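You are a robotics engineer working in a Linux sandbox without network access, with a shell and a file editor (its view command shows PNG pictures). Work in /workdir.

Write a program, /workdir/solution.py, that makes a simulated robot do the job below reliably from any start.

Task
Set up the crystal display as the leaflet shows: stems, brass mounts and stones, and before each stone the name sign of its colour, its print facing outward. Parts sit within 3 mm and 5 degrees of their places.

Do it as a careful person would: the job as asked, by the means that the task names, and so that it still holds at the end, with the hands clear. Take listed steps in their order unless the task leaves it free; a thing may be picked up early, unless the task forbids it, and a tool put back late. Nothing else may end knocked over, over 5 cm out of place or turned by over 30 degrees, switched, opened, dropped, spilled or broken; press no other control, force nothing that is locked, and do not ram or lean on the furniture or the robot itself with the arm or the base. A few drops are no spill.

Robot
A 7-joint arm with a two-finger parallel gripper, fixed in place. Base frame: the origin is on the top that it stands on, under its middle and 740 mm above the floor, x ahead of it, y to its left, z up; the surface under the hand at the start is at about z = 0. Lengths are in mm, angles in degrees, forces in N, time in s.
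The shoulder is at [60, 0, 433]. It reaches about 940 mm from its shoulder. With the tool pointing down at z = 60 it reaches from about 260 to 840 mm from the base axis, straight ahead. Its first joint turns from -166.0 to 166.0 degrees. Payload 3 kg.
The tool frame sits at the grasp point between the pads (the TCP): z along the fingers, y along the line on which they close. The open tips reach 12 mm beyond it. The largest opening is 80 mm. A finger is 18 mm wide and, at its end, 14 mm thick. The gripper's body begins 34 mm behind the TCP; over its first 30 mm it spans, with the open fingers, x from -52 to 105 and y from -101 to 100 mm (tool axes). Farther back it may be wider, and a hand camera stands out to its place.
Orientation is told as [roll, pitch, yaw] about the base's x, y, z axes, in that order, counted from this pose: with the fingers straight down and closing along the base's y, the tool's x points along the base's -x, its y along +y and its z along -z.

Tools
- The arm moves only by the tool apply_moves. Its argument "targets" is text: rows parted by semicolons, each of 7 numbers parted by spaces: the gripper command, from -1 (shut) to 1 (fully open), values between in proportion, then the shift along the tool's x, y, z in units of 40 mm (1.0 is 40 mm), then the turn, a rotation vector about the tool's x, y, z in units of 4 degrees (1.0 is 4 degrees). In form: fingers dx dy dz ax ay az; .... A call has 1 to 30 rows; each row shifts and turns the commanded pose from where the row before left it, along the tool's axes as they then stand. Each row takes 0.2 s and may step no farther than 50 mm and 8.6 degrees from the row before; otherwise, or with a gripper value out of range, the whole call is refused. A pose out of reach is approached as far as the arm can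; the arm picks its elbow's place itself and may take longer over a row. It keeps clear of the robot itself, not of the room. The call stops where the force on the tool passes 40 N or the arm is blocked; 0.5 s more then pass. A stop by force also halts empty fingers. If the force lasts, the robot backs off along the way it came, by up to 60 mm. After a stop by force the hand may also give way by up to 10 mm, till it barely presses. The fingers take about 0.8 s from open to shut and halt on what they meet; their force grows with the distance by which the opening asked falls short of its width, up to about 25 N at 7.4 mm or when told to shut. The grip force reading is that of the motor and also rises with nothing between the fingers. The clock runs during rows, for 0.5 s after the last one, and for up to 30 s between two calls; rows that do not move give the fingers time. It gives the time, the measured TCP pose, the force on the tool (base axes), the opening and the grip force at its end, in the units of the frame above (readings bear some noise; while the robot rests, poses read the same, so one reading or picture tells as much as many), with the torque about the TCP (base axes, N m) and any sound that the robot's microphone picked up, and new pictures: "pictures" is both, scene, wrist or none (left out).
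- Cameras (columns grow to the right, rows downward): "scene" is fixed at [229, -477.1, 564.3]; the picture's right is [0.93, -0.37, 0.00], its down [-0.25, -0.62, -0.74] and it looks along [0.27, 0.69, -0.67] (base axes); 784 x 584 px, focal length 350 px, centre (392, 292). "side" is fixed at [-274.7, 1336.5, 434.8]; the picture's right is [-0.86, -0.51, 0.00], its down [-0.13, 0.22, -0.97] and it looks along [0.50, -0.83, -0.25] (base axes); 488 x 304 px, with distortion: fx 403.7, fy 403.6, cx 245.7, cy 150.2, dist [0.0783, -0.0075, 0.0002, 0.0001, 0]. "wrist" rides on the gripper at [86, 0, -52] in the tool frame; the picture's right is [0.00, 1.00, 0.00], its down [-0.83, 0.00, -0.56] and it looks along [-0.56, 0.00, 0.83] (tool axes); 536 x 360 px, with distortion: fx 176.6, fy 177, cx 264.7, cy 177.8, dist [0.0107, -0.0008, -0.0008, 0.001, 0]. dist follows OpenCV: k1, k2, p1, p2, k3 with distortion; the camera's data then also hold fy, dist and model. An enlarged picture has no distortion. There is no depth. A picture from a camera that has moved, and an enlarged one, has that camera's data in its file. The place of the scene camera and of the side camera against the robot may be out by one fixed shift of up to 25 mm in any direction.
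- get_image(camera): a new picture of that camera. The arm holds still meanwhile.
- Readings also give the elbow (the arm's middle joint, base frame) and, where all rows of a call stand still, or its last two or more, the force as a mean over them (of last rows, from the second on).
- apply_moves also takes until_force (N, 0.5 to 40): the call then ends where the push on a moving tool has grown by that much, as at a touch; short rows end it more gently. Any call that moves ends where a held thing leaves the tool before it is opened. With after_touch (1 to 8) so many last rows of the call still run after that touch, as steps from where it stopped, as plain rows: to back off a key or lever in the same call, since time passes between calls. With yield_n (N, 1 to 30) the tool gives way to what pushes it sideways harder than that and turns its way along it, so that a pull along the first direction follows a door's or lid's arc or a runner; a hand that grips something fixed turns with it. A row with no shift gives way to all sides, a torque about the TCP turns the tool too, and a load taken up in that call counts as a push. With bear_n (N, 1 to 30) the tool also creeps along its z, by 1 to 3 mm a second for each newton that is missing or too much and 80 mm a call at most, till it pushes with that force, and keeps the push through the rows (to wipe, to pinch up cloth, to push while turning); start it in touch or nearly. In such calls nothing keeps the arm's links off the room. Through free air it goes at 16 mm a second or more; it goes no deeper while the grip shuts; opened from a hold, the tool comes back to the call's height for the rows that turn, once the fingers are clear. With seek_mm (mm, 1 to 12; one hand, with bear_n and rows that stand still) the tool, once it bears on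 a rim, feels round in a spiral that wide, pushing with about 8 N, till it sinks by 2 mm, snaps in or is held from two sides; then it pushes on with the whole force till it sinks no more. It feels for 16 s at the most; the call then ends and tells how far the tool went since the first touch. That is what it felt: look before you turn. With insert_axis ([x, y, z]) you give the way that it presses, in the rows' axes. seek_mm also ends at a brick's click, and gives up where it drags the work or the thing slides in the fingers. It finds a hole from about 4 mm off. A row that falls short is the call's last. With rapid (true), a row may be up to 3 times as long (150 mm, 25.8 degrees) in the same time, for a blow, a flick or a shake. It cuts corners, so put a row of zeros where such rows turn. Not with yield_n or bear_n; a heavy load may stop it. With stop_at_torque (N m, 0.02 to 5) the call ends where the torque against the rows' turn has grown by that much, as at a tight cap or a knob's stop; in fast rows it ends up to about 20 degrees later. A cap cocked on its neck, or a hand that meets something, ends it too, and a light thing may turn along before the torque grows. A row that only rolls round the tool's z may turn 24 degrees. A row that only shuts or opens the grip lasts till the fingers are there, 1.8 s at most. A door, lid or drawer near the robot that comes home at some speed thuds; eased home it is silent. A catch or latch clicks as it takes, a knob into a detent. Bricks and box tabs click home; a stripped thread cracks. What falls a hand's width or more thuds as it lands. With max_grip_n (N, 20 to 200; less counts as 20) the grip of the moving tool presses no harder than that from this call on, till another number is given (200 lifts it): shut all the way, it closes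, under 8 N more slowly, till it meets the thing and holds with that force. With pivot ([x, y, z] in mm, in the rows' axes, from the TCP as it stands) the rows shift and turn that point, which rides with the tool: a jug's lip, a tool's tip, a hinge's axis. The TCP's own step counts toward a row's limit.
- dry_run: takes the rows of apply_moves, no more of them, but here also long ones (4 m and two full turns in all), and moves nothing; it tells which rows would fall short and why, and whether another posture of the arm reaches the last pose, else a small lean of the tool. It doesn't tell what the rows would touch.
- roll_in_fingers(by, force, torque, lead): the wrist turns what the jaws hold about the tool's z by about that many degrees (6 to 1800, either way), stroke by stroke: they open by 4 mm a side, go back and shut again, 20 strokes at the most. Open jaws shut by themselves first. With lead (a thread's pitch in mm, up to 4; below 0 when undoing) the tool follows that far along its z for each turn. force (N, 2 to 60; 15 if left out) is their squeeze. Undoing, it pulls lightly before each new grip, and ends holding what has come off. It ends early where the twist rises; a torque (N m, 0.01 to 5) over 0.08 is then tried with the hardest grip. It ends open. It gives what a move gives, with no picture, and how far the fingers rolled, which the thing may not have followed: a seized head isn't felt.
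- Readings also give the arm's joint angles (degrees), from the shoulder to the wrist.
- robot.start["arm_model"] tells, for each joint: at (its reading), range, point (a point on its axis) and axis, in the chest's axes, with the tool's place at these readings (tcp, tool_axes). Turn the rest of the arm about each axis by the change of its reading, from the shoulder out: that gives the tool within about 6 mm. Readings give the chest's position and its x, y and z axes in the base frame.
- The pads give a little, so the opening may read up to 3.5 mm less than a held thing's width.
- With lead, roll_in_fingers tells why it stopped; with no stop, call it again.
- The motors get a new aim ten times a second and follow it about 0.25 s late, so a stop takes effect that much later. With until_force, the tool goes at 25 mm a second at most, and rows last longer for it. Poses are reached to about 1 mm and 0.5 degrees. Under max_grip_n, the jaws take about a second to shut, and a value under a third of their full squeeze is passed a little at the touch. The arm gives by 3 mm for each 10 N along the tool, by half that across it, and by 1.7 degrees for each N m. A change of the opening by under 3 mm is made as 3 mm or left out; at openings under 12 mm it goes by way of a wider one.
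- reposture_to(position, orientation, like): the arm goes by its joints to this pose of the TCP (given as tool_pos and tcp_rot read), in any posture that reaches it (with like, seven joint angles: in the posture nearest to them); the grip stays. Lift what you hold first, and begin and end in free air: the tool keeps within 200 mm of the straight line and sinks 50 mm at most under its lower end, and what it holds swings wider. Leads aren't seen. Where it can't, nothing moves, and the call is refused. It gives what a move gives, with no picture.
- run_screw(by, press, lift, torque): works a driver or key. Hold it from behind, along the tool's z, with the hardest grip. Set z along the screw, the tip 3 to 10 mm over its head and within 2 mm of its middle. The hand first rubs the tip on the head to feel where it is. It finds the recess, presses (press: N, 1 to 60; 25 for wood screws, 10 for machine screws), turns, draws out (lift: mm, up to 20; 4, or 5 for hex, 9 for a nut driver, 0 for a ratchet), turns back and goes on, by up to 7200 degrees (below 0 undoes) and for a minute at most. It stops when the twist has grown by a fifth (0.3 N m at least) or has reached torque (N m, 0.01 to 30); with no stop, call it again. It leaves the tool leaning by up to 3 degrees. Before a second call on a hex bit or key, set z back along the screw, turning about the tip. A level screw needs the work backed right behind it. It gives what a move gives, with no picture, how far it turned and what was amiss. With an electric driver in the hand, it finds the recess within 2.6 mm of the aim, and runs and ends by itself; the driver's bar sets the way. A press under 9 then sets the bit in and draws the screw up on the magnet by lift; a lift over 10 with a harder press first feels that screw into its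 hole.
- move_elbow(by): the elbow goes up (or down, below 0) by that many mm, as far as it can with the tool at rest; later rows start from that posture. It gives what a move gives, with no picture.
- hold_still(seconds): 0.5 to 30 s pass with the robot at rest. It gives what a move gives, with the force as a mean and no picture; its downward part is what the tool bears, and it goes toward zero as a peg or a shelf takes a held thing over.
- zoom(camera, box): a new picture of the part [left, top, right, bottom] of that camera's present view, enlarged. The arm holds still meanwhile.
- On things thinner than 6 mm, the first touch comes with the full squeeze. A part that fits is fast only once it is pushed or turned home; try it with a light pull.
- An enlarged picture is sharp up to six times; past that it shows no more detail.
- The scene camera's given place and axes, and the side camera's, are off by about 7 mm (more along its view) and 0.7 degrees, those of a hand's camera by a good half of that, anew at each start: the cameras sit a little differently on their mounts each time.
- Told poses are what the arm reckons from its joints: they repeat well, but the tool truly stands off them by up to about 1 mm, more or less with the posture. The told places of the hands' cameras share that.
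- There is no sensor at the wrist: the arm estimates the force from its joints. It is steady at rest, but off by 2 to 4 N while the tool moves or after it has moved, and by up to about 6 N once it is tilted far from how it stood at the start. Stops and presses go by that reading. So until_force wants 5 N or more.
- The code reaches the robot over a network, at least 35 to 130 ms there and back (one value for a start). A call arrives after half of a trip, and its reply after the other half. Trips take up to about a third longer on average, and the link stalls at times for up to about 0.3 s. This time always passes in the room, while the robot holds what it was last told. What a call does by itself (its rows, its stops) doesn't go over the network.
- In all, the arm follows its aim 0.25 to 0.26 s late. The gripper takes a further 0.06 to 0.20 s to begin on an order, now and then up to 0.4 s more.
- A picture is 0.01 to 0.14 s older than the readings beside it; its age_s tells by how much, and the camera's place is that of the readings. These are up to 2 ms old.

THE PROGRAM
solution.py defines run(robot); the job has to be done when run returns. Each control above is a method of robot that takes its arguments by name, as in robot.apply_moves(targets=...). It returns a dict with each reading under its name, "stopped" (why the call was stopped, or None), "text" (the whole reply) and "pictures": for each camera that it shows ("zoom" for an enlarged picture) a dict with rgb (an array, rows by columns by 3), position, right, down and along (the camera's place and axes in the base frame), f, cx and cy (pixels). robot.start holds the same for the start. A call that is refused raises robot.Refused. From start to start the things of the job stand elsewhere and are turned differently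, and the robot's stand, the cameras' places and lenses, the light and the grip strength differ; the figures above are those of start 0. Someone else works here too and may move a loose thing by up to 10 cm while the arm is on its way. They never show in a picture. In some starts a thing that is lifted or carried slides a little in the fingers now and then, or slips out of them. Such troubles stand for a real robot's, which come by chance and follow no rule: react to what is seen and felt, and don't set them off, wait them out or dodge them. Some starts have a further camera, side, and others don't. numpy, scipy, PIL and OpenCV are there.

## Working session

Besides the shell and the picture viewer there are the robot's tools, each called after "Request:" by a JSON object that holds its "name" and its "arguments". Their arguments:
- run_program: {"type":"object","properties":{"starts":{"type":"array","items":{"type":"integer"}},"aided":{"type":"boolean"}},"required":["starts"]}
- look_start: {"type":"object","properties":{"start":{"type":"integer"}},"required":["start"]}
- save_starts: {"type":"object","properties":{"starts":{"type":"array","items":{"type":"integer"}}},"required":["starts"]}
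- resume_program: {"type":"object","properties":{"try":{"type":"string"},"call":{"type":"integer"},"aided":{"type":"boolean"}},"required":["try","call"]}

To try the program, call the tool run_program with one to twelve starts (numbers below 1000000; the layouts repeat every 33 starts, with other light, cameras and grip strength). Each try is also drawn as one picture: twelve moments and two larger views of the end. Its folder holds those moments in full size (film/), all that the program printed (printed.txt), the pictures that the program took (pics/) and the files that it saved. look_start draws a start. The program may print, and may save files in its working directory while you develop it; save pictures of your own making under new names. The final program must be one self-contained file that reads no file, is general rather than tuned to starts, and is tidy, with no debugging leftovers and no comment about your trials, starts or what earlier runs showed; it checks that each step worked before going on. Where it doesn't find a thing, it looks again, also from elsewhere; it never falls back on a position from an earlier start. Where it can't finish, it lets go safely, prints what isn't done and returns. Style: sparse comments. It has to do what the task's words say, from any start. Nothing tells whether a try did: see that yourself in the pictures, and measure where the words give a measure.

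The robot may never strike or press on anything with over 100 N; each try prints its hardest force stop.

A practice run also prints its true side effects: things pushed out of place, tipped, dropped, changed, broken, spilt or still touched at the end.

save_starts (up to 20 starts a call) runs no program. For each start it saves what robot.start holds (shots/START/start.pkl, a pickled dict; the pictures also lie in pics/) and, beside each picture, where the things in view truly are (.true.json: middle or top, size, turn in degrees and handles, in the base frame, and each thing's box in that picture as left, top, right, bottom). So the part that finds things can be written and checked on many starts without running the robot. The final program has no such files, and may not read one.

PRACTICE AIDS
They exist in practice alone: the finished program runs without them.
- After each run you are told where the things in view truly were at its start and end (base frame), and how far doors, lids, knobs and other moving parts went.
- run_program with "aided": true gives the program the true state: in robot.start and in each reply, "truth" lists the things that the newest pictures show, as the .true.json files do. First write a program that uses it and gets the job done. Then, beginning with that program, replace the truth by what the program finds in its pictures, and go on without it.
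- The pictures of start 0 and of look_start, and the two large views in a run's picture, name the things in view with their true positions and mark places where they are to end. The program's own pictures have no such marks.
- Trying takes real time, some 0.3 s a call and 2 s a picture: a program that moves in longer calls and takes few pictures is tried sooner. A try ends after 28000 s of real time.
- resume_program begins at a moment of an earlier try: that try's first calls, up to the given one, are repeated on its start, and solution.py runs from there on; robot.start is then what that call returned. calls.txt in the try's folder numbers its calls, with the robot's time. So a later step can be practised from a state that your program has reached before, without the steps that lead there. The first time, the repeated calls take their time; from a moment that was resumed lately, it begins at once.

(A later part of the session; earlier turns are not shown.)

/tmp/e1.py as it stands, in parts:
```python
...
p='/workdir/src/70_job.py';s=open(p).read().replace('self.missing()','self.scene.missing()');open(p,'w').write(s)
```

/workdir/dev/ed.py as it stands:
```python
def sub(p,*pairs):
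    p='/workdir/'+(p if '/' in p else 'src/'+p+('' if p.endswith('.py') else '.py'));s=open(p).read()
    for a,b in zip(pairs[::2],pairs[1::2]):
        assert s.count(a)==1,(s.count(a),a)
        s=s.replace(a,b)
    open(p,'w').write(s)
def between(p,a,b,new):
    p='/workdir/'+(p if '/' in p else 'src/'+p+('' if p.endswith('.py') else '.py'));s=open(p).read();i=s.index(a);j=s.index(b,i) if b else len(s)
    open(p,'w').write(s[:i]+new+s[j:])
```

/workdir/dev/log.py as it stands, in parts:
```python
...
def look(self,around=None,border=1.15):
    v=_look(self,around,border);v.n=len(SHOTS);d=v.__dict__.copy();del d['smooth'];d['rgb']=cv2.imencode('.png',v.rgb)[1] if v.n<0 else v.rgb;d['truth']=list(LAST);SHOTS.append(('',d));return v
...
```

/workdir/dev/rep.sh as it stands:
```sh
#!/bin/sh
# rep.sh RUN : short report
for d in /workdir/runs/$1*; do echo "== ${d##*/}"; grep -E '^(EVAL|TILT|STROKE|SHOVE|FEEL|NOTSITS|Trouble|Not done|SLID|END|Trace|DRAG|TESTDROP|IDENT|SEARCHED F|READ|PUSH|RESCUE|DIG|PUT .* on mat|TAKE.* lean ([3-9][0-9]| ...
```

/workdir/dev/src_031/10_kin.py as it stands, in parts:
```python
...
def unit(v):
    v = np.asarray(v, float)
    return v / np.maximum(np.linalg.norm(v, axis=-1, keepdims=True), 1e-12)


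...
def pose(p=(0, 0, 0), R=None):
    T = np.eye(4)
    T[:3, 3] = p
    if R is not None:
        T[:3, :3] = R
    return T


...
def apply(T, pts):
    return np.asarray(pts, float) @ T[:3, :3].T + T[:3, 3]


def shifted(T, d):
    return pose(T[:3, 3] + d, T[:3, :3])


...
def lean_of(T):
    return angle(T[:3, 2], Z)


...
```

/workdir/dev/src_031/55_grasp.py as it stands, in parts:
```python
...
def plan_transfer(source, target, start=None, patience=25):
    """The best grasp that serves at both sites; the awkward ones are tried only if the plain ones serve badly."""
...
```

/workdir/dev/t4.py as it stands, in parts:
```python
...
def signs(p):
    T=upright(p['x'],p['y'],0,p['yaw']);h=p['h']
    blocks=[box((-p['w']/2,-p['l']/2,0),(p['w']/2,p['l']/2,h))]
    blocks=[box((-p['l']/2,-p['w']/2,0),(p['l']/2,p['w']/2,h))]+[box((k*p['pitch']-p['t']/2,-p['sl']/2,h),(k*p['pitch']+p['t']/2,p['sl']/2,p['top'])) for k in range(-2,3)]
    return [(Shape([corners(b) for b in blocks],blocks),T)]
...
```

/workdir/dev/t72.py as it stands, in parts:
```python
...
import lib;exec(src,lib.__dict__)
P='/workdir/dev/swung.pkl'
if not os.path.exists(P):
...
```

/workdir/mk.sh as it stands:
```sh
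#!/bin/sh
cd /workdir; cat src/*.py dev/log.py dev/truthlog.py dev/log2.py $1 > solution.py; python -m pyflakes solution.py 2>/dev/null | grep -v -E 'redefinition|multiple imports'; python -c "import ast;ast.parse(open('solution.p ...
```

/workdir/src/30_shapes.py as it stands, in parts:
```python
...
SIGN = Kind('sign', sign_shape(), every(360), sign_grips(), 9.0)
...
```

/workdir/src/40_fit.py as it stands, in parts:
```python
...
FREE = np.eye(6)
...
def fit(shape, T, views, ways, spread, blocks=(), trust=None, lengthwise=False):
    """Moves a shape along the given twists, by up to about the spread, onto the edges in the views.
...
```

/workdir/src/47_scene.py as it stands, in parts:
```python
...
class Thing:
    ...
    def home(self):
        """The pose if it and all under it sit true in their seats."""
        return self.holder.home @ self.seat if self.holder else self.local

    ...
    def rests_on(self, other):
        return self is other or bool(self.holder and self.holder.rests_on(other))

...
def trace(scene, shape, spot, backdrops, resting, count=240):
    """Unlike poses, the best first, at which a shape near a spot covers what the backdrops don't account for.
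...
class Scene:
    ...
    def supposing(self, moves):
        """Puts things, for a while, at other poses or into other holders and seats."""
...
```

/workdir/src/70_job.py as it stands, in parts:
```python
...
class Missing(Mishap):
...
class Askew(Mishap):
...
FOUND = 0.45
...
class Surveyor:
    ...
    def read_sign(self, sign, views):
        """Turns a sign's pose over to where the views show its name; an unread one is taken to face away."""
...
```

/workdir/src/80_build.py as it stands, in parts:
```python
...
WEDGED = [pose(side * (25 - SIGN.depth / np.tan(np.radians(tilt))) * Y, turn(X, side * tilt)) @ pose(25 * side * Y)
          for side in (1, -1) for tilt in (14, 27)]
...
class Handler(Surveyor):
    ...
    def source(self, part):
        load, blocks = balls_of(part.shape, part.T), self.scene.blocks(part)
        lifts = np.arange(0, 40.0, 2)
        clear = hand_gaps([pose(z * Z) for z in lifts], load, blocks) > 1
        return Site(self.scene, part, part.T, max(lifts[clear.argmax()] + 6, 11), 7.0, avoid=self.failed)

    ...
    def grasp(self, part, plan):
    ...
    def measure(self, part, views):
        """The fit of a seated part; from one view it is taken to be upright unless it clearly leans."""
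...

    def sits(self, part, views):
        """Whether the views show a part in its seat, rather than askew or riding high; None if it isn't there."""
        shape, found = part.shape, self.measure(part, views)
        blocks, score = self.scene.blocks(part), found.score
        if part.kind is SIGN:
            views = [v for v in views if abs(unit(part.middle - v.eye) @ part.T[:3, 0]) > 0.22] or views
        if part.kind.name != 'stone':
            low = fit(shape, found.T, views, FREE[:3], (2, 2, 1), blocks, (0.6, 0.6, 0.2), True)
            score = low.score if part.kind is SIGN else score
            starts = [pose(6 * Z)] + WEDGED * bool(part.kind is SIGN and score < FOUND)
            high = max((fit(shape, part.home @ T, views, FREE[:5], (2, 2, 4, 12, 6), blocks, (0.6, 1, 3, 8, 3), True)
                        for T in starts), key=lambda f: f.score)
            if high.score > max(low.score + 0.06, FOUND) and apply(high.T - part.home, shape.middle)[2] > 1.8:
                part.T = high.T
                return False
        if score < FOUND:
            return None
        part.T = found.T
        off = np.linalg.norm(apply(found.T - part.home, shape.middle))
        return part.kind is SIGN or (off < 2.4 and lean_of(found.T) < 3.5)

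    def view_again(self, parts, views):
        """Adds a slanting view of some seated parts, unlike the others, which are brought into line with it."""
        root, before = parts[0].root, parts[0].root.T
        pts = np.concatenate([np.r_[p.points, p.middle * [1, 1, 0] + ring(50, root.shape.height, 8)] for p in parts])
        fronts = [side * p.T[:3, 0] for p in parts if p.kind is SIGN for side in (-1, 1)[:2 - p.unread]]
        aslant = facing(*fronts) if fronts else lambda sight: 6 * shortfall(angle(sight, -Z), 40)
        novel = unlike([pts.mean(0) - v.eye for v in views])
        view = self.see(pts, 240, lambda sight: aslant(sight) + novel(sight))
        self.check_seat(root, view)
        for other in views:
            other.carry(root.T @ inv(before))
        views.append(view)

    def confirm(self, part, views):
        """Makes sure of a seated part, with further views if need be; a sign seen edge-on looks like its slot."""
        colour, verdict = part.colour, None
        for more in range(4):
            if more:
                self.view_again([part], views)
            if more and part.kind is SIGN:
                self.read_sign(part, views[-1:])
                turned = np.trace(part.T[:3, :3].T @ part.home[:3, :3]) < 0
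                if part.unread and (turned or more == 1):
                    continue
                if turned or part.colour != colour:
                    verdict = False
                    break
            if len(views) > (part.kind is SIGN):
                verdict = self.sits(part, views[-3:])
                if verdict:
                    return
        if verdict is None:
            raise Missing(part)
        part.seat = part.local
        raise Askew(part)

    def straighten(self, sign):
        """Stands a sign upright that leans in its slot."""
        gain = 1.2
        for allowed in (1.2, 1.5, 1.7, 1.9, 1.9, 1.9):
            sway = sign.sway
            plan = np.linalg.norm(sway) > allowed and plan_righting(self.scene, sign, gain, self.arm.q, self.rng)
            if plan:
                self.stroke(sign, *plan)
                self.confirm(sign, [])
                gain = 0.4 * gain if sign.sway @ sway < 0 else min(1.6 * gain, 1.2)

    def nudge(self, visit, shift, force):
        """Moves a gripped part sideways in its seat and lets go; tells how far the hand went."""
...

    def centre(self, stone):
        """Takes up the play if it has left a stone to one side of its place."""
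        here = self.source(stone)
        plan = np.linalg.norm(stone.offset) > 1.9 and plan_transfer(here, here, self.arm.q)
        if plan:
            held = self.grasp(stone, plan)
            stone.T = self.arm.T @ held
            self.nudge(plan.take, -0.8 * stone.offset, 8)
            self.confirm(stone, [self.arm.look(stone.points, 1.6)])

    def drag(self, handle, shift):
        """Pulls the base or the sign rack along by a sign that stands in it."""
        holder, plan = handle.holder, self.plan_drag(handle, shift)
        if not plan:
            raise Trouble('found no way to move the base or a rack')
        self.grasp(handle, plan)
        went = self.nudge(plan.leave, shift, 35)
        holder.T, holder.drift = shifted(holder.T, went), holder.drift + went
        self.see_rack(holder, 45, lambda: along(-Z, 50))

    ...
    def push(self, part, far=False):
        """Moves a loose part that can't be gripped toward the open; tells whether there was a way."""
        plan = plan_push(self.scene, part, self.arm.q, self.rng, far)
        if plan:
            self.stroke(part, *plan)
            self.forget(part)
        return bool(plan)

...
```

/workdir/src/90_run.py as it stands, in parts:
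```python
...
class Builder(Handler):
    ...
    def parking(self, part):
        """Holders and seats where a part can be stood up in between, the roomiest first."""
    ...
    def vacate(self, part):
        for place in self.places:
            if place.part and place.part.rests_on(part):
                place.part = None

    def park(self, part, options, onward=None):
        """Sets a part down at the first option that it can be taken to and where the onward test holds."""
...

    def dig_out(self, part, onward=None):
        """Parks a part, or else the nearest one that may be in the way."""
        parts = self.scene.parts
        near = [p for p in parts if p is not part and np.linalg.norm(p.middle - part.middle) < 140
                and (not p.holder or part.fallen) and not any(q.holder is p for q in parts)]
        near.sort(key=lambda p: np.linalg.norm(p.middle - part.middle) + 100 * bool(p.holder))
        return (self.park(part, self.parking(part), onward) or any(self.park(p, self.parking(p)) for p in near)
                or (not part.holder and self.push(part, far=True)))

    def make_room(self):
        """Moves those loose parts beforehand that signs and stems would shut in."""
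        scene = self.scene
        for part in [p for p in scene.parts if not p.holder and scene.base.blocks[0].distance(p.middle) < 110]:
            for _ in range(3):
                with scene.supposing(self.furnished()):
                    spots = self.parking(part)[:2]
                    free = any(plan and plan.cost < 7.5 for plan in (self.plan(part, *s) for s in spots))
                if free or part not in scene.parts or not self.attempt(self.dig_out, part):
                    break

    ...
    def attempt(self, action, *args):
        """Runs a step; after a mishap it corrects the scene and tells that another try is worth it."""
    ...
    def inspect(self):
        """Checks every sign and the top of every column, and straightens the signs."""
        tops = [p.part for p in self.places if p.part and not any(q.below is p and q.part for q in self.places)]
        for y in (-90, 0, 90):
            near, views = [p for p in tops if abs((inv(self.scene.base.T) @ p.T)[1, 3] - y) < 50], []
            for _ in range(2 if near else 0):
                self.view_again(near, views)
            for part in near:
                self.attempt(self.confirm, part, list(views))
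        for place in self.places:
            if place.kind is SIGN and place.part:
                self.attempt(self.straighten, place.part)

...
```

View /tmp/a.png

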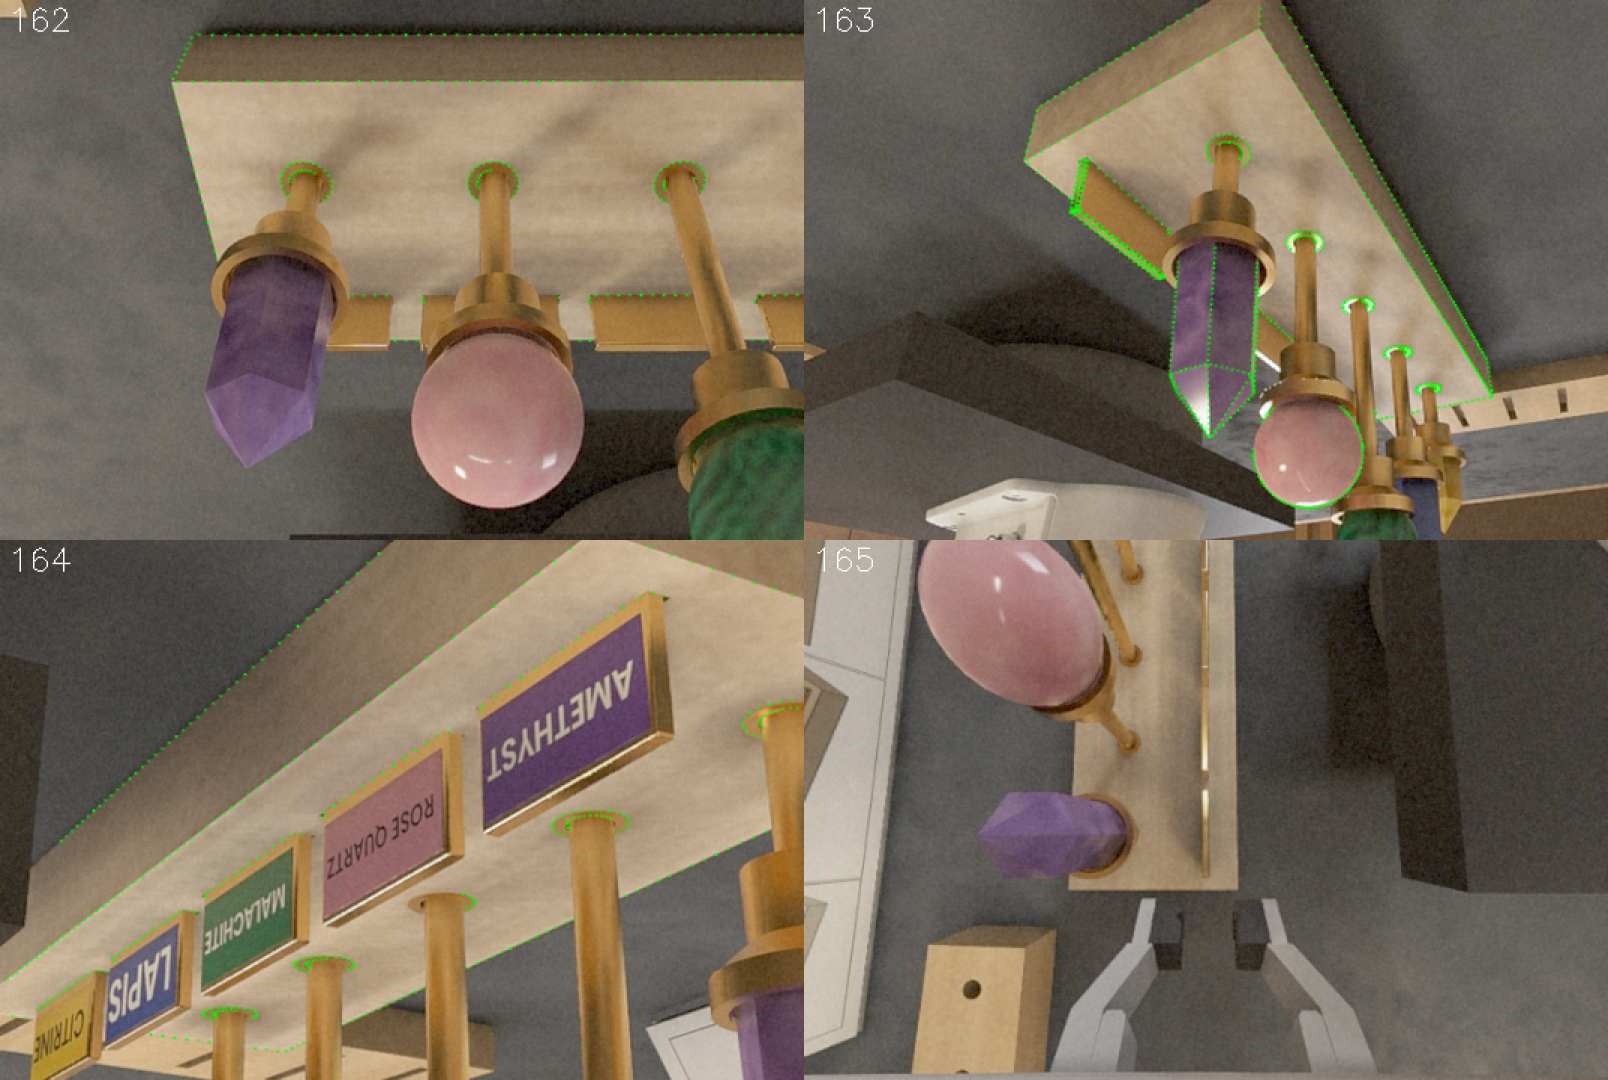

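```bash
cd /workdir && cat > /tmp/ed4.py <<'E'
import sys;sys.path.insert(0,'/workdir/dev')
from ed import *
between('80_build','    def sits(','    def view_again','''    def sits(self, part, views):
        """Whether the views show a part in its seat, rather than askew or riding high; None if they don't show it."""
        shape, blocks = part.shape, self.scene.blocks(part)
        proof = found = self.measure(part, views)
        if part.kind is SIGN:
            views = [v for v in views if abs(unit(part.middle - v.eye) @ part.T[:3, 0]) > 0.22] or views
        if part.kind.name != 'stone':
            low = fit(shape, found.T, views, FREE[:3], (2, 2, 1), blocks, (0.6, 0.6, 0.2), True)
            proof = low if part.kind is SIGN else found
            starts = [pose(6 * Z)] + WEDGED * bool(part.kind is SIGN and low.score < FOUND)
            high = max((fit(shape, part.home @ T, views, FREE[:5], (2, 2, 4, 12, 6), blocks, (0.6, 1, 3, 8, 3), True)
                        for T in starts), key=lambda f: f.score)
            raised = apply(high.T - part.home, shape.middle)[2] > 1.8
            if raised and high.score > max(low.score + 0.06, FOUND) and high.seen > 0.3:
                part.T = high.T
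                return False
        if proof.score < FOUND or proof.seen < 0.3:
            return None
        part.T = found.T
        off = apply(found.T - part.home, shape.middle)
        play = 3.8 if len(views) > 1 and abs(off[2]) < 1.2 else 2.4
        return part.kind is SIGN or (np.linalg.norm(off) < play and lean_of(found.T) < 3.5)

''')
between('80_build','    def confirm(','    def straighten','''    def confirm(self, part, views):
        """Makes sure of a seated part, with further views if need be; a sign seen edge-on looks like its slot."""
        colour, verdict = part.colour, None
        for more in range(4):
            if more:
                self.view_again([part], views)
            if len(views) > (part.kind is SIGN):
                verdict = self.sits(part, views[-3:])
            if verdict and more and part.kind is SIGN:
                self.read_sign(part, views[-1:])
                turned = np.trace(part.T[:3, :3].T @ part.home[:3, :3]) < 0
                verdict = not turned and part.colour == colour and not (part.unread and more == 1)
            if verdict:
                return
        if verdict is None:
            raise Missing(part)
        part.seat = part.local
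        raise Askew(part)

''')
between('80_build','    def centre(','    def drag(','''    def centre(self, stone):
        """Takes up the play if it has left a stone to one side of its place."""
        for allowed in (1.9, 2.3):
            here = self.source(stone)
            plan = np.linalg.norm(stone.offset) > allowed and plan_transfer(here, here, self.arm.q)
            if plan:
                held = self.grasp(stone, plan)
                stone.T = self.arm.T @ held
                self.nudge(plan.take, -0.8 * stone.offset, 8)
                self.confirm(stone, [self.arm.look(stone.points, 1.6)])

''')
between('90_run','    def dig_out(','    def make_room','''    def dig_out(self, part, onward=None):
        """Parks a part, or else the nearest one that may be in the way; seated ones only if that would free it."""
        if self.park(part, self.parking(part), onward):
            return True
        parts = self.scene.parts
        near = [p for p in parts if np.linalg.norm(p.middle - part.middle) < 140 and not part.rests_on(p)]
        near.sort(key=lambda p: np.linalg.norm(p.middle - part.middle) + 100 * bool(p.holder))
        spots = self.parking(part)[:2]
        with self.scene.supposing({p: shifted(p.T, -500 * Z) for p in near}):
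            helps = part.fallen and any(self.plan(part, *spot) for spot in spots)
        near = [p for p in near if (helps or not p.holder) and not any(q.holder is p for q in parts)]
        return any(self.park(p, self.parking(p)) for p in near) or (not part.holder and self.push(part, far=True))

''')
sub('90_run','''        for place in self.places:
            if place.kind is SIGN and place.part:
                self.attempt(self.straighten, place.part)
''','''        for place in self.places:
            if place.part and place.kind.name in ('sign', 'stone'):
                self.attempt(self.straighten if place.kind is SIGN else self.centre, place.part)
''','''        """Checks every sign and the top of every column, and straightens the signs."""''','''        """Checks every sign and the top of every column, and sets them straight."""''')
E
python /tmp/ed4.py && ./mk.sh && echo built; grep -h -B3 -E '^SITS' runs/035_*/printed.txt | grep -E 'fit#' | awk '{for(i=1;i<=NF;i++) if($i=="seen" && $(i+1)<0.45) print $2,$3,$(i+1)}' | sort | uniq -c | head -20
```

```text
built
      2 measure SIGN.shape 0.38
      1 measure SIGN.shape 0.40
      6 measure SIGN.shape 0.41
      3 measure SIGN.shape 0.42
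      2 measure SIGN.shape 0.43
      2 measure SIGN.shape 0.44
      1 sits SIGN.shape 0.07
      1 sits SIGN.shape 0.18
      1 sits SIGN.shape 0.33
      1 sits SIGN.shape 0.38
      1 sits SIGN.shape 0.40
      3 sits SIGN.shape 0.41
      3 sits SIGN.shape 0.42
      1 sits SIGN.shape 0.43
```

```bash
cd /workdir && cat > /tmp/ed5.py <<'E'
import sys;sys.path.insert(0,'/workdir/dev')
from ed import *
sub('80_build','''                turned = np.trace(part.T[:3, :3].T @ part.home[:3, :3]) < 0
                verdict = not turned and part.colour == colour and not (part.unread and more == 1)
''','''                verdict = np.trace(part.T[:3, :3].T @ part.home[:3, :3]) > 0 and part.colour == colour
                if part.unread and (more == 1 or not verdict):
                    continue
                if not verdict:
                    break
''')
E
python /tmp/ed5.py && ./mk.sh && echo built; sh dev/rep.sh 035 110 7 | grep -v -E 'TILT|EVAL|END' | cut -c1-140 | head -70; cat src/55_grasp.py
```

```text
built
== 035_start149
1 1 1 1 1 1 1 1 1 1 1 1 1 1 1 1 1 STROKE green sign [2. 1.9 0. ] tilt 29
STROKE green sign [-0.9 -1.2 0. ] tilt 42
== 035_start150
1 DRAG green sign [ 25.35 -16.04 0. ] [ 180.05 -228.85 -0.61] 0.031772432947971864
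SHOVE [ 25.4 -16. 0. ] went [ 26.5 -15.7 -0. ]
DRAGGED [ 206. -242.73 0.04] 1.2815232288869656
== 035_start151
1 1 1 1 1 1 1 1 1 1 1 1 1 1 1 1 1 1 1 SHOVE [-0.6 1.1 0. ] went [-1. 1.3 0. ]
1 NOTSITS green stone [ 1.69 -1.8 -0.43] lean 0.0 sway 2.5 [170] err [-0.4 -1.6 0.9] lean 0/1
NOTSITS green stone [ 1.81 -1.82 -0.41] lean 1.1 sway 3.1 [170, 171] err [-0.4 -1.3 0.2] lean 1/1
NOTSITS green stone [ 1.98 -1.65 -0.47] lean 1.3 sway 3.0 [170, 171, 172] err [ 0.5 -1. 0.8] lean 1/1
NOTSITS green stone [ 2.27 -0.87 -0.45] lean 0.9 sway 2.9 [171, 172, 173] err [ 0.4 -0.3 0.9] lean 1/1
Trouble: the green stone sits askew
1 NOTSITS green stone [ 2.57 -0.69 -0.57] lean 0.0 sway 2.7 [179] err [-0.6 -0.6 1.3] lean 0/0
== 035_start165
== 035_start166
1 1 1 3 1 1 1 1 1 1 1 1 1 1 1 NOTSITS green stone [ 3.01 -0.62 0.07] lean 0.8 sway 3.3 [157, 158] err [-0.4 0.4 0.8] lean 1/1
NOTSITS green stone [ 3.04 -0.67 0.16] lean 0.6 sway 3.3 [157, 158, 159] err [0.8 0.9 1. ] lean 1/1
NOTSITS green stone [ 3.26 -0.67 -0.43] lean 1.9 sway 4.3 [158, 159, 160] err [0.8 0.7 0.1] lean 2/1
== 035_start167
== 035_start168
1 1 1 1 1 1 Trouble: the 90 mm stem stayed behind
1 1 1 1 1 1 1 1 SLID [141] mount [-0.5 -0.3 35.2] err [-0.3 -1.3 0. ] lean 0/0
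SLID [142, 143] mount [-0.4 -0.2 35.5] err [-0.2 -0.5 -0.4] lean 0/0
1 1 1 SHOVE [-0.9 1. 0. ] went [-0.8 0.6 -0. ]
== 035_start169
 REFUSED it found no way there; nothing moved [ 32. 22. -38. 153. -110. -12. -72.] [ 34. 13. -26. 157. -66. 8.
 REFUSED it found no way there; nothing moved [ 76. 44. -68. 142. -110. -27. -43.] [ 64. 27. -47. 149. -67. -3
 REFUSED it found no way there; nothing moved [ 79. 45. -63. 137. -104. -22. -36.] [ 66. 28. -44. 146. -63. 1.
 REFUSED it found no way there; nothing moved [ 97. 50. -80. 135. -118. -30. -14.] [ 79. 31. -55. 145. -72. -5
Trouble: found no way
 REFUSED it found no way there; nothing moved [ 84. 43. -62. 133. -111. -16. -17.] [ 72. 26. -45. 143. -68. 5.
 REFUSED it found no way there; nothing moved [ 98. 55. -76. 131. -112. -30. -7.] [ 81. 34. -55. 142. -69. -5.
== 035_start170
DIG mount real 179
PUT mount [ -19.4 -387.5 0. ] on mat
1 1 2 1 1 1 1 1 1 1 1 1 1 1 1 1 1 1 1 1 NOTSITS green stone [-1.7 -2. -0.35] lean 0.0 sway 2.6 [170] err [ 0.5 -0.3 1.1] lean 0/1
NOTSITS green stone [-1.62 -2.05 -0.93] lean 1.3 sway 3.2 [170, 171] err [-0.1 0.3 0. ] lean 1/1
NOTSITS green stone [-1.55 -1.97 -1.03] lean 1.1 sway 3.0 [170, 171, 172] err [-0.6 -0.7 0.4] lean 1/1
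NOTSITS green stone [-1.64 -1.77 -0.43] lean 0.6 sway 2.7 [171, 172, 173] err [-0.2 0.3 -0. ] lean 1/1
Trouble: the green stone sits askew
== 035_start171
== 035_start172
1 1 1 1 1 1 1 1 1 1 1 1 1 1 1 1 DIG yellow stone real 1178
PUT blue stone [ 223.4 -349.5 0. ] on mat
1 1 1 1 STROKE blue sign [ 2.2 -2.2 0. ] tilt 29
STROKE blue sign [-0.6 0.9 0. ] tilt 29
STROKE blue sign [-1.2 1.6 0. ] tilt 29
== 035_start173
DIG yellow stone real 168
PUT yellow stone [ -18.3 -413.3 0. ] on mat
1 STROKE green sign [ 3.2 -0. 0. ] tilt 0
1 1 1 1 1 1 1 1 1 1 1 SHOVE [0.4 1.8 0. ] went [0.3 2.1 0. ]


# ---------------------------------------------------------------- choosing grasps

HOVER = 22.0


def shortfall(gap, enough):
    return np.maximum(0, 1 - gap / enough) ** 2


def within_reach(poses):
    wrist = poses[:, :3, 3] - 207 * poses[:, :3, 2]
    return np.linalg.norm(wrist - SHOULDER, axis=1) < 810


class Visit(NamedTuple):
    """How the tool takes or sets down a part; both ways lead from that spot out into free air."""
    cost: float
    turn: float
    at: np.ndarray
    empty: list
    loaded: list
    q_empty: np.ndarray
    q_loaded: np.ndarray


class Site:
    """A pose at which a part is taken or set down, among the things around it."""

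    def __init__(self, scene, part, T, rise, margin, seat=None, avoid=()):
        self.kind, self.T, self.rise, self.margin, self.seat, self.avoid = part.kind, T, rise, margin, seat, avoid
        self.blocks, self.low = scene.blocks(part) + scene.room, [scene.low]
        self.own = [b.moved(T) for b in part.shape.blocks]
        self.turned = np.array([T @ upright(0, 0, 0, t) for t in part.kind.turns])

    def drop(self, grip):
        return 0.0 if self.seat is None else grip.drop

    def screen(self, grip, helds):
        """Tool poses for each hold and each turn of the part, and what they cost the hand alone."""
        poses = (self.turned @ np.linalg.inv(helds)[:, None]).reshape(-1, 4, 4)
        poses[:, 2, 3] += self.drop(grip)
        tilt = np.degrees(np.arccos(np.clip(-poses[:, 2, 2], -1, 1)))
        costs = np.where((tilt < 72) & (abs(poses[:, 2, 1]) < 0.35) & within_reach(poses), (tilt / 42) ** 2, np.inf)
        costs += 6 * abs(poses[:, 2, 1])
        for T, price in self.avoid:
            costs[(abs(poses - T)[:, :3] < [0.2, 0.2, 0.2, 20]).all((1, 2))] += price
        for balls, blocks, least, price in (
                (finger_balls(grip.width + 2 * self.margin), self.blocks, 0.8, lambda gap: 2 * shortfall(gap, 5)),
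                (HAND_BALLS, self.blocks, 2.5, lambda gap: 3 * shortfall(gap, 10) + shortfall(gap, 30)),
                (OPEN_HAND, GUARDED, 0.8, lambda gap: shortfall(gap, 8)),
                (HAND_BALLS, self.own * (self.seat is None), 1.5, lambda gap: 0)):
            i = np.isfinite(costs)
            gap = hand_gaps(poses[i], balls, blocks)
            costs[i] += np.where(gap > least, price(gap), np.inf)
        return poses.reshape(len(helds), -1, 4, 4), costs.reshape(len(helds), -1)

    def leg(self, start, way, balls, load, blocks):
        """The end of a straight way out into free air, its least clearance and its length."""
        steps = np.arange(0, 230, 10.0)
        poses = np.array([shifted(start, way * s) for s in steps])
        gap, free = free_gaps(poses, balls, blocks), hand_gaps(poses, balls, self.low)
        if load is not None:
            gap = np.minimum(gap, hand_gaps(poses, load, self.blocks))
            free = np.minimum(free, hand_gaps(poses, load, self.low))
        passable = np.minimum.accumulate(gap) > 0.8
        k = np.argmax(np.minimum(np.minimum(gap, free), 22) * (steps > 10) - 0.03 * steps - 99 * ~passable)
        price = steps[k] / 300 + 2 * shortfall(min(gap[k], free[k]), 20) + 2 * shortfall(gap[:k + 1].min(), 6)
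        return poses[k], price if passable[k] and gap[k] > 6 else np.inf

    def hidden(self, tool, held):
        """How much of the seat the camera can't see from a tool pose."""
        pts = self.seat + ring(12, 0, 8)
        eye = (tool @ CAMERA)[:3, 3]
        blocks = [b.moved(tool @ held) for b in self.kind.shape.blocks] + [b.grown(-1) for b in self.blocks]
        return np.any([b.hides(eye, pts) for b in blocks], 0).mean()

    def ways(self, at, held, grip):
        spread, shut = hand_balls(grip.width + 2 * self.margin), hand_balls(grip.width)
        pts = apply(held, self.kind.shape.points)
        depth = -pts[abs(pts[:, 0]) < max(abs(pts[:, 0]).min() + 1, 30), 2].min()
        back = shifted(at, -max(depth + 20, 12) * at[:3, 2])
        risen = shifted(at, (self.rise - self.drop(grip)) * Z)
        if min(free_gaps(np.linspace(at, back, 6), spread, self.blocks).min(),
               free_gaps(np.linspace(at, risen, 6), shut, self.blocks).min()) < 0.8:
            return None
        cost, paths = 0.0, []
        for start, balls, load, blocks in ((back, spread, None, self.blocks + self.own),
                                           (risen, shut, balls_of(self.kind.shape, held), self.blocks)):
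            options = []
            for way in (Z, -at[:3, 2], unit(Z - at[:3, 2]))[:1 + 2 * (at[2, 2] > -0.995)]:
                end, price = self.leg(start, way, balls, load, blocks)
                if load is not None and self.seat is not None:
                    price += 3 * min(self.hidden(T, held) for T in (start, end)) ** 2
                options.append((price, [start, end]))
            price, path = min(options, key=lambda o: o[0])
            cost, paths = cost + price, paths + [path]
        return (cost, paths) if cost < np.inf else None

    def visit(self, grip, held, start=None, limit=np.inf):
        """The best way to hold the part here, with the part at the pose held in the tool."""
        (poses,), (costs,) = self.screen(grip, held[None])
        ranked = []
        for i in np.nonzero(costs < limit)[0]:
            found = best_postures([poses[i]], self.blocks, start)
            if found:
                ranked.append((costs[i] + found[0][0], i))
        best, tried = None, 0
        for floor, i in sorted(ranked):
            if floor > (best.cost if best else limit) or tried == 4:
                break
            ways = self.ways(poses[i], held, grip)
            if not ways:
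                continue
            price, (empty, loaded) = ways
            chain = [poses[i]] + empty + empty[:1] + [poses[i]] + loaded
            for effort, trail in best_postures(chain, self.blocks, start):
                tried += 1
                if not best or costs[i] + price + effort < best.cost:
                    best = Visit(costs[i] + price + effort, self.kind.turns[i], poses[i], empty, loaded,
                                 trail[2], trail[-1])
        return best

    def hold(self, grip, tilt):
        """The part's pose in the tool, which keeps its fingertips off the top that the part lies on."""
        held, lean = grip.held(tilt), lean_of(self.T)
        if lean < 30:
            return held
        slant = np.radians(np.sign(tilt) * (abs(tilt) - lean))
        up = np.array([np.sin(slant), 0, -np.cos(slant)])
        above = apply(self.T, grip.spot)[2] - apply(self.T, self.kind.shape.points)[:, 2].min()
        sunk = (apply(held, grip.spot) - [[9, 0, 12], [-9, 0, 12]]) @ up
        return shifted(held, -up * max(0.0, sunk.max() + 1.5 - above))


class Transfer(NamedTuple):
    cost: float
    grip: Grip
    held: np.ndarray
    take: Visit
    leave: Visit


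def plan_transfer(source, target, start=None, patience=25):
    """The best grasp that serves at both sites; the awkward ones are tried only if the plain ones serve badly."""
    best, tilts = None, np.arange(-175, 180, 5)
    tilts = tilts[(abs(abs(tilts) - lean_of(source.T)) < 72) & (abs(abs(tilts) - lean_of(target.T)) < 72)]
    for plain in (True, False):
        options = []
        for grip in source.kind.grips:
            some = tilts[((tilts % 10 == 0) & (grip.cost < 2)) == plain]
            if len(some) and not (best and grip.cost > best.cost - 1.5):
                helds = np.array([source.hold(grip, tilt) for tilt in some])
                first, second = (site.screen(grip, helds)[1].min(1) for site in (source, target))
                options += [(grip.cost + a + b, b, grip, held) for a, b, held in zip(first, second, helds)
                            if a + b < np.inf]
        for floor, rest, grip, held in sorted(options, key=lambda o: o[0])[:patience * (1 if plain else 3)]:
            limit = best.cost - grip.cost - 0.4 if best else np.inf
            if best and floor > best.cost - 1.2:
                break
            take = source.visit(grip, held, start, limit - rest - 0.4)
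            leave = take and target.visit(grip, held, take.q_loaded, limit - take.cost)
            if leave and (not best or grip.cost + take.cost + leave.cost < best.cost):
                best = Transfer(grip.cost + take.cost + leave.cost, grip, held, take, leave)
        if best and best.cost < 5.5:
            break
    return best


def roominess(scene, part, pts):
    """How free and how easy to reach some spots on the mat are."""
    blocks = scene.blocks(part) + [b.grown(25) for b in scene.base.blocks]
    room = np.min([b.distance(pts * [1, 1, 0] + z * Z) for b in blocks for z in (15, 85)], 0)
    reach = abs(np.linalg.norm(pts[:, :2] - SHOULDER[:2], axis=1) - 470)
    return np.where(scene.on_mat(pts, 70), np.minimum(room, 130), -90) - 0.5 * np.maximum(reach - 90, 0)


def pressed(part):
    """Signs and stems are drawn along under the fingertips; other parts are pushed from the side."""
    return part.kind.name in ('sign', 'stem')


def touches(scene, part, rng, count=12000):
    """Random tool poses with the shut fingers at a part, ways to go from there, and the spots that touch."""
    square = np.radians([yaw_of(t.T) for t in scene.things] + [np.degrees(np.arctan2(*part.T[1::-1, 2]))])
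    headings = np.where(rng.random((2, count)) < 0.4, rng.uniform(0, 2 * np.pi, (2, count)),
                        rng.choice(square, (2, count)) + np.pi / 2 * rng.integers(0, 4, (2, count)))
    tilts = np.radians(rng.choice([0, 0, 0, 7, -7, 15, -15, 30, -30, 42, -42, 55, -55], count))
    poses, ways = np.tile(np.eye(4), (count, 1, 1)), about_z(headings[1])[:, :, 0]
    poses[:, :3, :3] = about_z(headings[0]) @ Rotation.from_rotvec(np.outer(tilts, Y)).as_matrix() @ DOWN
    tips = np.c_[np.where(tilts, -9 * np.sign(tilts), rng.uniform(-7, 7, count)), rng.uniform(-11, 11, count),
                 np.full(count, 12.0)]
    balls = balls_of(part.shape, part.T)
    balls = rng.choice(balls[balls[:, 2] > balls[:, 2].max() - 1.5] if part.holder else balls, count)
    if pressed(part):
        poses[:, :3, 3] = balls[:, :3] + balls[:, 3:] * Z - np.einsum('nij,nj->ni', poses[:, :3, :3], tips)
        return poses, ways, tips
    poses[:, :3, 3] = balls[:, :3] - 22 * ways + rng.uniform(-10, 10, (count, 3))
    poses[:, 2, 3] = part.points[:, 2].min() + 1.5 + 12 * np.cos(tilts) + 9 * abs(np.sin(tilts))
    ahead = poses.copy()
    ahead[:, :3, 3] += 10 * ways
    before, after = (hand_gaps(p, finger_balls(0), part.blocks) for p in (poses, ahead))
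    return [a[(before > 2) & (after < -2)] for a in (poses, ways, tips)]


def moved(T, shifts):
    return [shifted(T, s) for s in shifts]


def best_stroke(options, blocks, start):
    """Joints to begin at and the tool poses for the best of some strokes, each a merit, a first and a last pose."""
    balls, lifts = hand_balls(0), np.outer(np.arange(0, 81, 10.0), Z)
    for merit, first, last in sorted(options, key=lambda o: -o[0])[:150]:
        if merit > -np.inf and min(free_gaps(moved(T, lifts), balls, blocks).min() for T in (first, last)) > 1.2:
            stroke = [shifted(first, lifts[-1]), first, last, shifted(last, lifts[-1])]
            for _, trail in best_postures(stroke[::-1], blocks, start):
                return trail[-1], stroke
    return None


def plan_push(scene, part, start, rng, far):
    """A stroke by which shut fingers move a loose part: far, or to more room."""
    blocks, balls, load = scene.blocks(part) + scene.room, hand_balls(0), balls_of(part.shape, part.T)
    steps = np.r_[0:20:4, 20:161:10].astype(float)
    poses, ways, tips = touches(scene, part, rng)
    clear, options = free_gaps(poses, balls, blocks), []
    for k in np.nonzero((clear > 1.2) & (hand_gaps(poses, HAND_BALLS, part.blocks) > 2))[0][:500]:
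        T, shifts = poses[k], np.outer(steps, ways[k])
        axis = part.T[:3, 2]
        lag = (shifts - np.outer(shifts @ axis, axis)) / 2 * (part.kind.name == 'stem')
        free = ((free_gaps(moved(T, shifts), balls, blocks) > 1.2)
                & (hand_gaps(moved(pose(2 * Z), shifts - lag), load, blocks) > -1.5)
                & (abs(tips[k] - 12 * Z - lag @ T[:3, :3]) < [10.5, 14.5, 0.7]).all(1))
        room = roominess(scene, part, part.middle + shifts - lag)
        gain = room - room[0] + steps * far
        merits = np.where(np.minimum.accumulate(free) & (gain > 1.5), gain - 0.02 * steps, -np.inf)
        aside = abs(np.cross(ways[k], part.middle - T[:3, 3])[2]) * (0.05 if pressed(part) else 1)
        options.append((merits.max() + min(clear[k], 3) - aside - angle(T[:3, 2], -Z) / 15,
                        T, shifted(T, shifts[merits.argmax()])))
    return best_stroke(options, blocks, start)


def plan_righting(scene, sign, gain, start, rng):
    """A stroke by which shut fingers draw the top of a leaning sign back over its foot."""
    blocks = scene.blocks(sign) + scene.room
    firsts, _, tips = touches(scene, sign, rng, 5000)
    lasts = pose(-gain * sign.sway) @ firsts
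    clear = np.minimum(*[free_gaps(poses, hand_balls(0), blocks) for poses in (firsts, lasts)])
    merits = np.minimum(clear, 15) - 40 * firsts[:, 2, 2] - 0.5 * np.hypot(tips[:, 0], abs(tips[:, 1]) - 5)
    return best_stroke(zip(np.where(clear > 1.2, merits, -np.inf), firsts, lasts), blocks, start)


def plan_view(scene, pts, distance, start, balls, wish):
    """A posture from which the camera sees some points from about that far; wish prices the line of sight."""
    middle, blocks = pts.mean(0), scene.blocks() + scene.room
    options = []
    for yaw, tilt, scale in itertools.product(every(30), (-30, -10, 10, 30), (1, 1.35, 1.8)):
        R = turn(Z, yaw) @ turn(Y, tilt) @ DOWN
        for slant in (38, 20):
            sight = R @ turn(Y, -slant) @ Z
            T = pose(middle - sight * distance * scale - R @ CAMERA[:3, 3], R)
            options.append((wish(sight) + 3 * (scale - 1) + 0.4 * (slant < 30), T))
    poses = np.array([T for _, T in options])
    fine = within_reach(poses) & (free_gaps(poses, balls, blocks + [scene.low]) > 22)
    best = np.inf, None
    for cost, T in sorted((o for o, ok in zip(options, fine) if ok), key=lambda o: o[0]):
        if cost > best[0] - 0.3:
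            break
        eye = (T @ CAMERA)[:3, 3]
        cost += 8 * np.any([b.grown(-1).hides(eye, pts) for b in blocks], 0).mean()
        if cost < best[0] - 0.3:
            for effort, trail in best_postures([T], blocks, start):
                best = min(best, (cost + effort, trail[0]), key=lambda b: b[0])
    return best[1]


def along(way, within=15):
    return lambda sight: (angle(sight, way) / within) ** 2


def unlike(sights):
    return lambda sight: (angle(sight, -Z) / 50) ** 2 + 12 * sum(shortfall(angle(sight, s), 55) for s in sights)


def facing(*normals):
    return lambda sight: 25 * shortfall(max(-sight @ n for n in normals), 0.6) + (angle(sight, -Z) / 90) ** 2
```

```bash
cd /workdir && grep -c REFUSED runs/03[125]_*/printed.txt | grep -v ':0'; grep -E 'REFUSED|hop |Trouble|^TAKE|^PUT' runs/035_start169/printed.txt | sed -E 's/  +/ /g; s/it found no way there; nothing moved//; s/\. / /g' | cut -c1-170 | grep -B2 -A1 -E 'REFUSED|hop' | head -50; sed -n 1,161p src/10_kin.py | grep -n -i -A14 -E 'def self_|bulge' | head -60; grep -n -A32 'def self_gap\|def posture_cost\|def best_postures' src/50_plan.py | head -110
```

```text
runs/031_start103/printed.txt:4
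runs/032_start141/printed.txt:2
runs/035_start169/printed.txt:8
TAKE green sign [179 -50 11.] cost 20.3 (180, 28, 50, 6, 0.0, (0, 12), 9, 0.0) tilt 25/24 lean 0 t=105
PUT green sign [247.1 170.4 23 ] on block t=142
 REFUSED  [ 32 22 -38 153 -110 -12 -72.] [ 34 13 -26 157 -66 8 -102.] [424 84 157.] [ 10 11 177.]
 hop True [ 42 31 -41 -15 -44 -35 58.] None
 REFUSED  [ 76 44 -68 142 -110 -27 -43.] [ 64 27 -47 149 -67 -3 -82.] [455 144 141.] [ 8 19 174.]
 hop True [ 15 18 -16 -12 -37 -18 46.] None
 REFUSED  [ 79 45 -63 137 -104 -22 -36.] [ 66 28 -44 146 -63 1 -78.] [465 177 140.] [ 8 22 170.]
 hop True [ 19 26 -22 -15 -43 -28 56.] None
 REFUSED  [ 97 50 -80 135 -118 -30 -14.] [ 79 31 -55 145 -72 -5 -63.] [472 193 159.] [ 4 27 168.]
 hop True [ 6 11 -7 -11 -39 -11 46.] None
Trouble: found no way
PUT green sign [247.1 170.4 23 ] on block t=167
 REFUSED  [ 84 43 -62 133 -111 -16 -17.] [ 72 26 -45 143 -68 5 -65.] [475 213 160.] [ 4 27 165.]
 hop True [ 20 30 -24 -15 -40 -32 56.] None
 REFUSED  [ 98 55 -76 131 -112 -30 -7.] [ 81 34 -55 142 -69 -5 -58.] [485 219 159.] [ 0 29 163.]
 hop True [ 6 13 -8 -12 -39 -12 47.] None
 REFUSED  [ 95 48 -73 132 -112 -23 -7.] [ 79 30 -53 143 -69 -0 -58.] [482 223 168.] [ -0 29 161.]
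 hop True [ 12 22 -15 -14 -39 -23 51.] None
 REFUSED  [ 98 51 -76 131 -112 -27 -3.] [ 81 32 -55 142 -69 -3 -55.] [486 225 167.] [ -2 29 159.]
 hop True [ 8 16 -11 -13 -41 -17 50.] None
Trouble: found no way
--
TAKE blue sign [327 -63 10.] cost 10.6 (90, 28, 4, 1.5, 0.0, (0, 12), 6, 0.0) tilt 0/0 lean 0 t=472
PUT blue sign [246.4 108 22.3] on block t=491
 hop True [-26 -0 25 0 -0 -0 0.] None
TAKE 120 mm stem [417 575 12.] cost 2.0 (0, 98, 10, 0, 0.0, (0, 0), 0.0, 0.0) tilt 19/20 lean 0 t=546
--
TAKE green stone [ 144 -268 0.] cost 3.2 (0, 27, 40, 1.0, 0.0, (0, 6), 0.0, 0.0) tilt 19/20 lean 0 t=1120
PUT green stone [298.3 172.1 142.1] on mount t=1145
 hop True [ 11 -0 -11 -0 -0 0 0.] None
101:def posture_costs(q):
102-    room = joint_room(q)
103-    return ((np.maximum(0, 1 - room / [25, 25, 25, 12, 25, 25, 25]) ** 2).sum(1) * 3
104-            + (q[:, 2] / 110) ** 2 + (q[:, 4] / 110) ** 2 + (q[:, 4] / 120) ** 6
105-            + (np.maximum(0, abs(q[:, 0]) - 100) / 50) ** 2)
106-
107-
108:def best_postures(poses, blocks, start=None, count=1):
109-    """Postures for the last of a row of nearby tool poses from which the others can be tracked.
110-
111-    Each comes as (cost, joints at every pose)."""
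112-    q = postures(poses[0])
113-    q = q[joint_room(q).min(1) > 2.5]
114-    if not len(q):
115-        return []
116-    q = q[np.argsort(posture_costs(q))[:70]]
117-    cost, trail = np.zeros(len(q)), np.zeros((len(q), 0, 7))
118-    for k, T in enumerate(poses):
119-        miss = 0
120-        if k:
121-            q, miss = track(q, T)
122-        gap = arm_gaps(q, blocks)
123-        keep = (miss < 0.5) & (joint_room(q).min(1) > 2.5) & (gap > 8)
124-        if not keep.any():
125-            return []
126-        cost = np.maximum(cost, posture_costs(q) + 2 * np.maximum(0, 1 - gap / 40) ** 2)[keep]
127-        q, trail = q[keep], np.concatenate([trail, q[:, None]], 1)[keep]
128-    cost = cost + (abs(trail[:, -1] - trail[:, 0]).max(1) / 50) ** 2
129-    if start is not None:
130-        cost = cost + abs(q - start) @ [1, 1, 1, 1, 1, 1, 0.5] / 400
131-    picks = []
132-    for i in np.argsort(cost):
133-        if len(picks) < count and all(abs(q[i] - t[-1]).max() > 30 for _, t in picks):
134-            picks.append((cost[i], trail[i]))
135-    return picks
136-
137-
138-class Router:
139-    """Finds ways through joint space that keep arm, hand and load off the blocks."""
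140-
```

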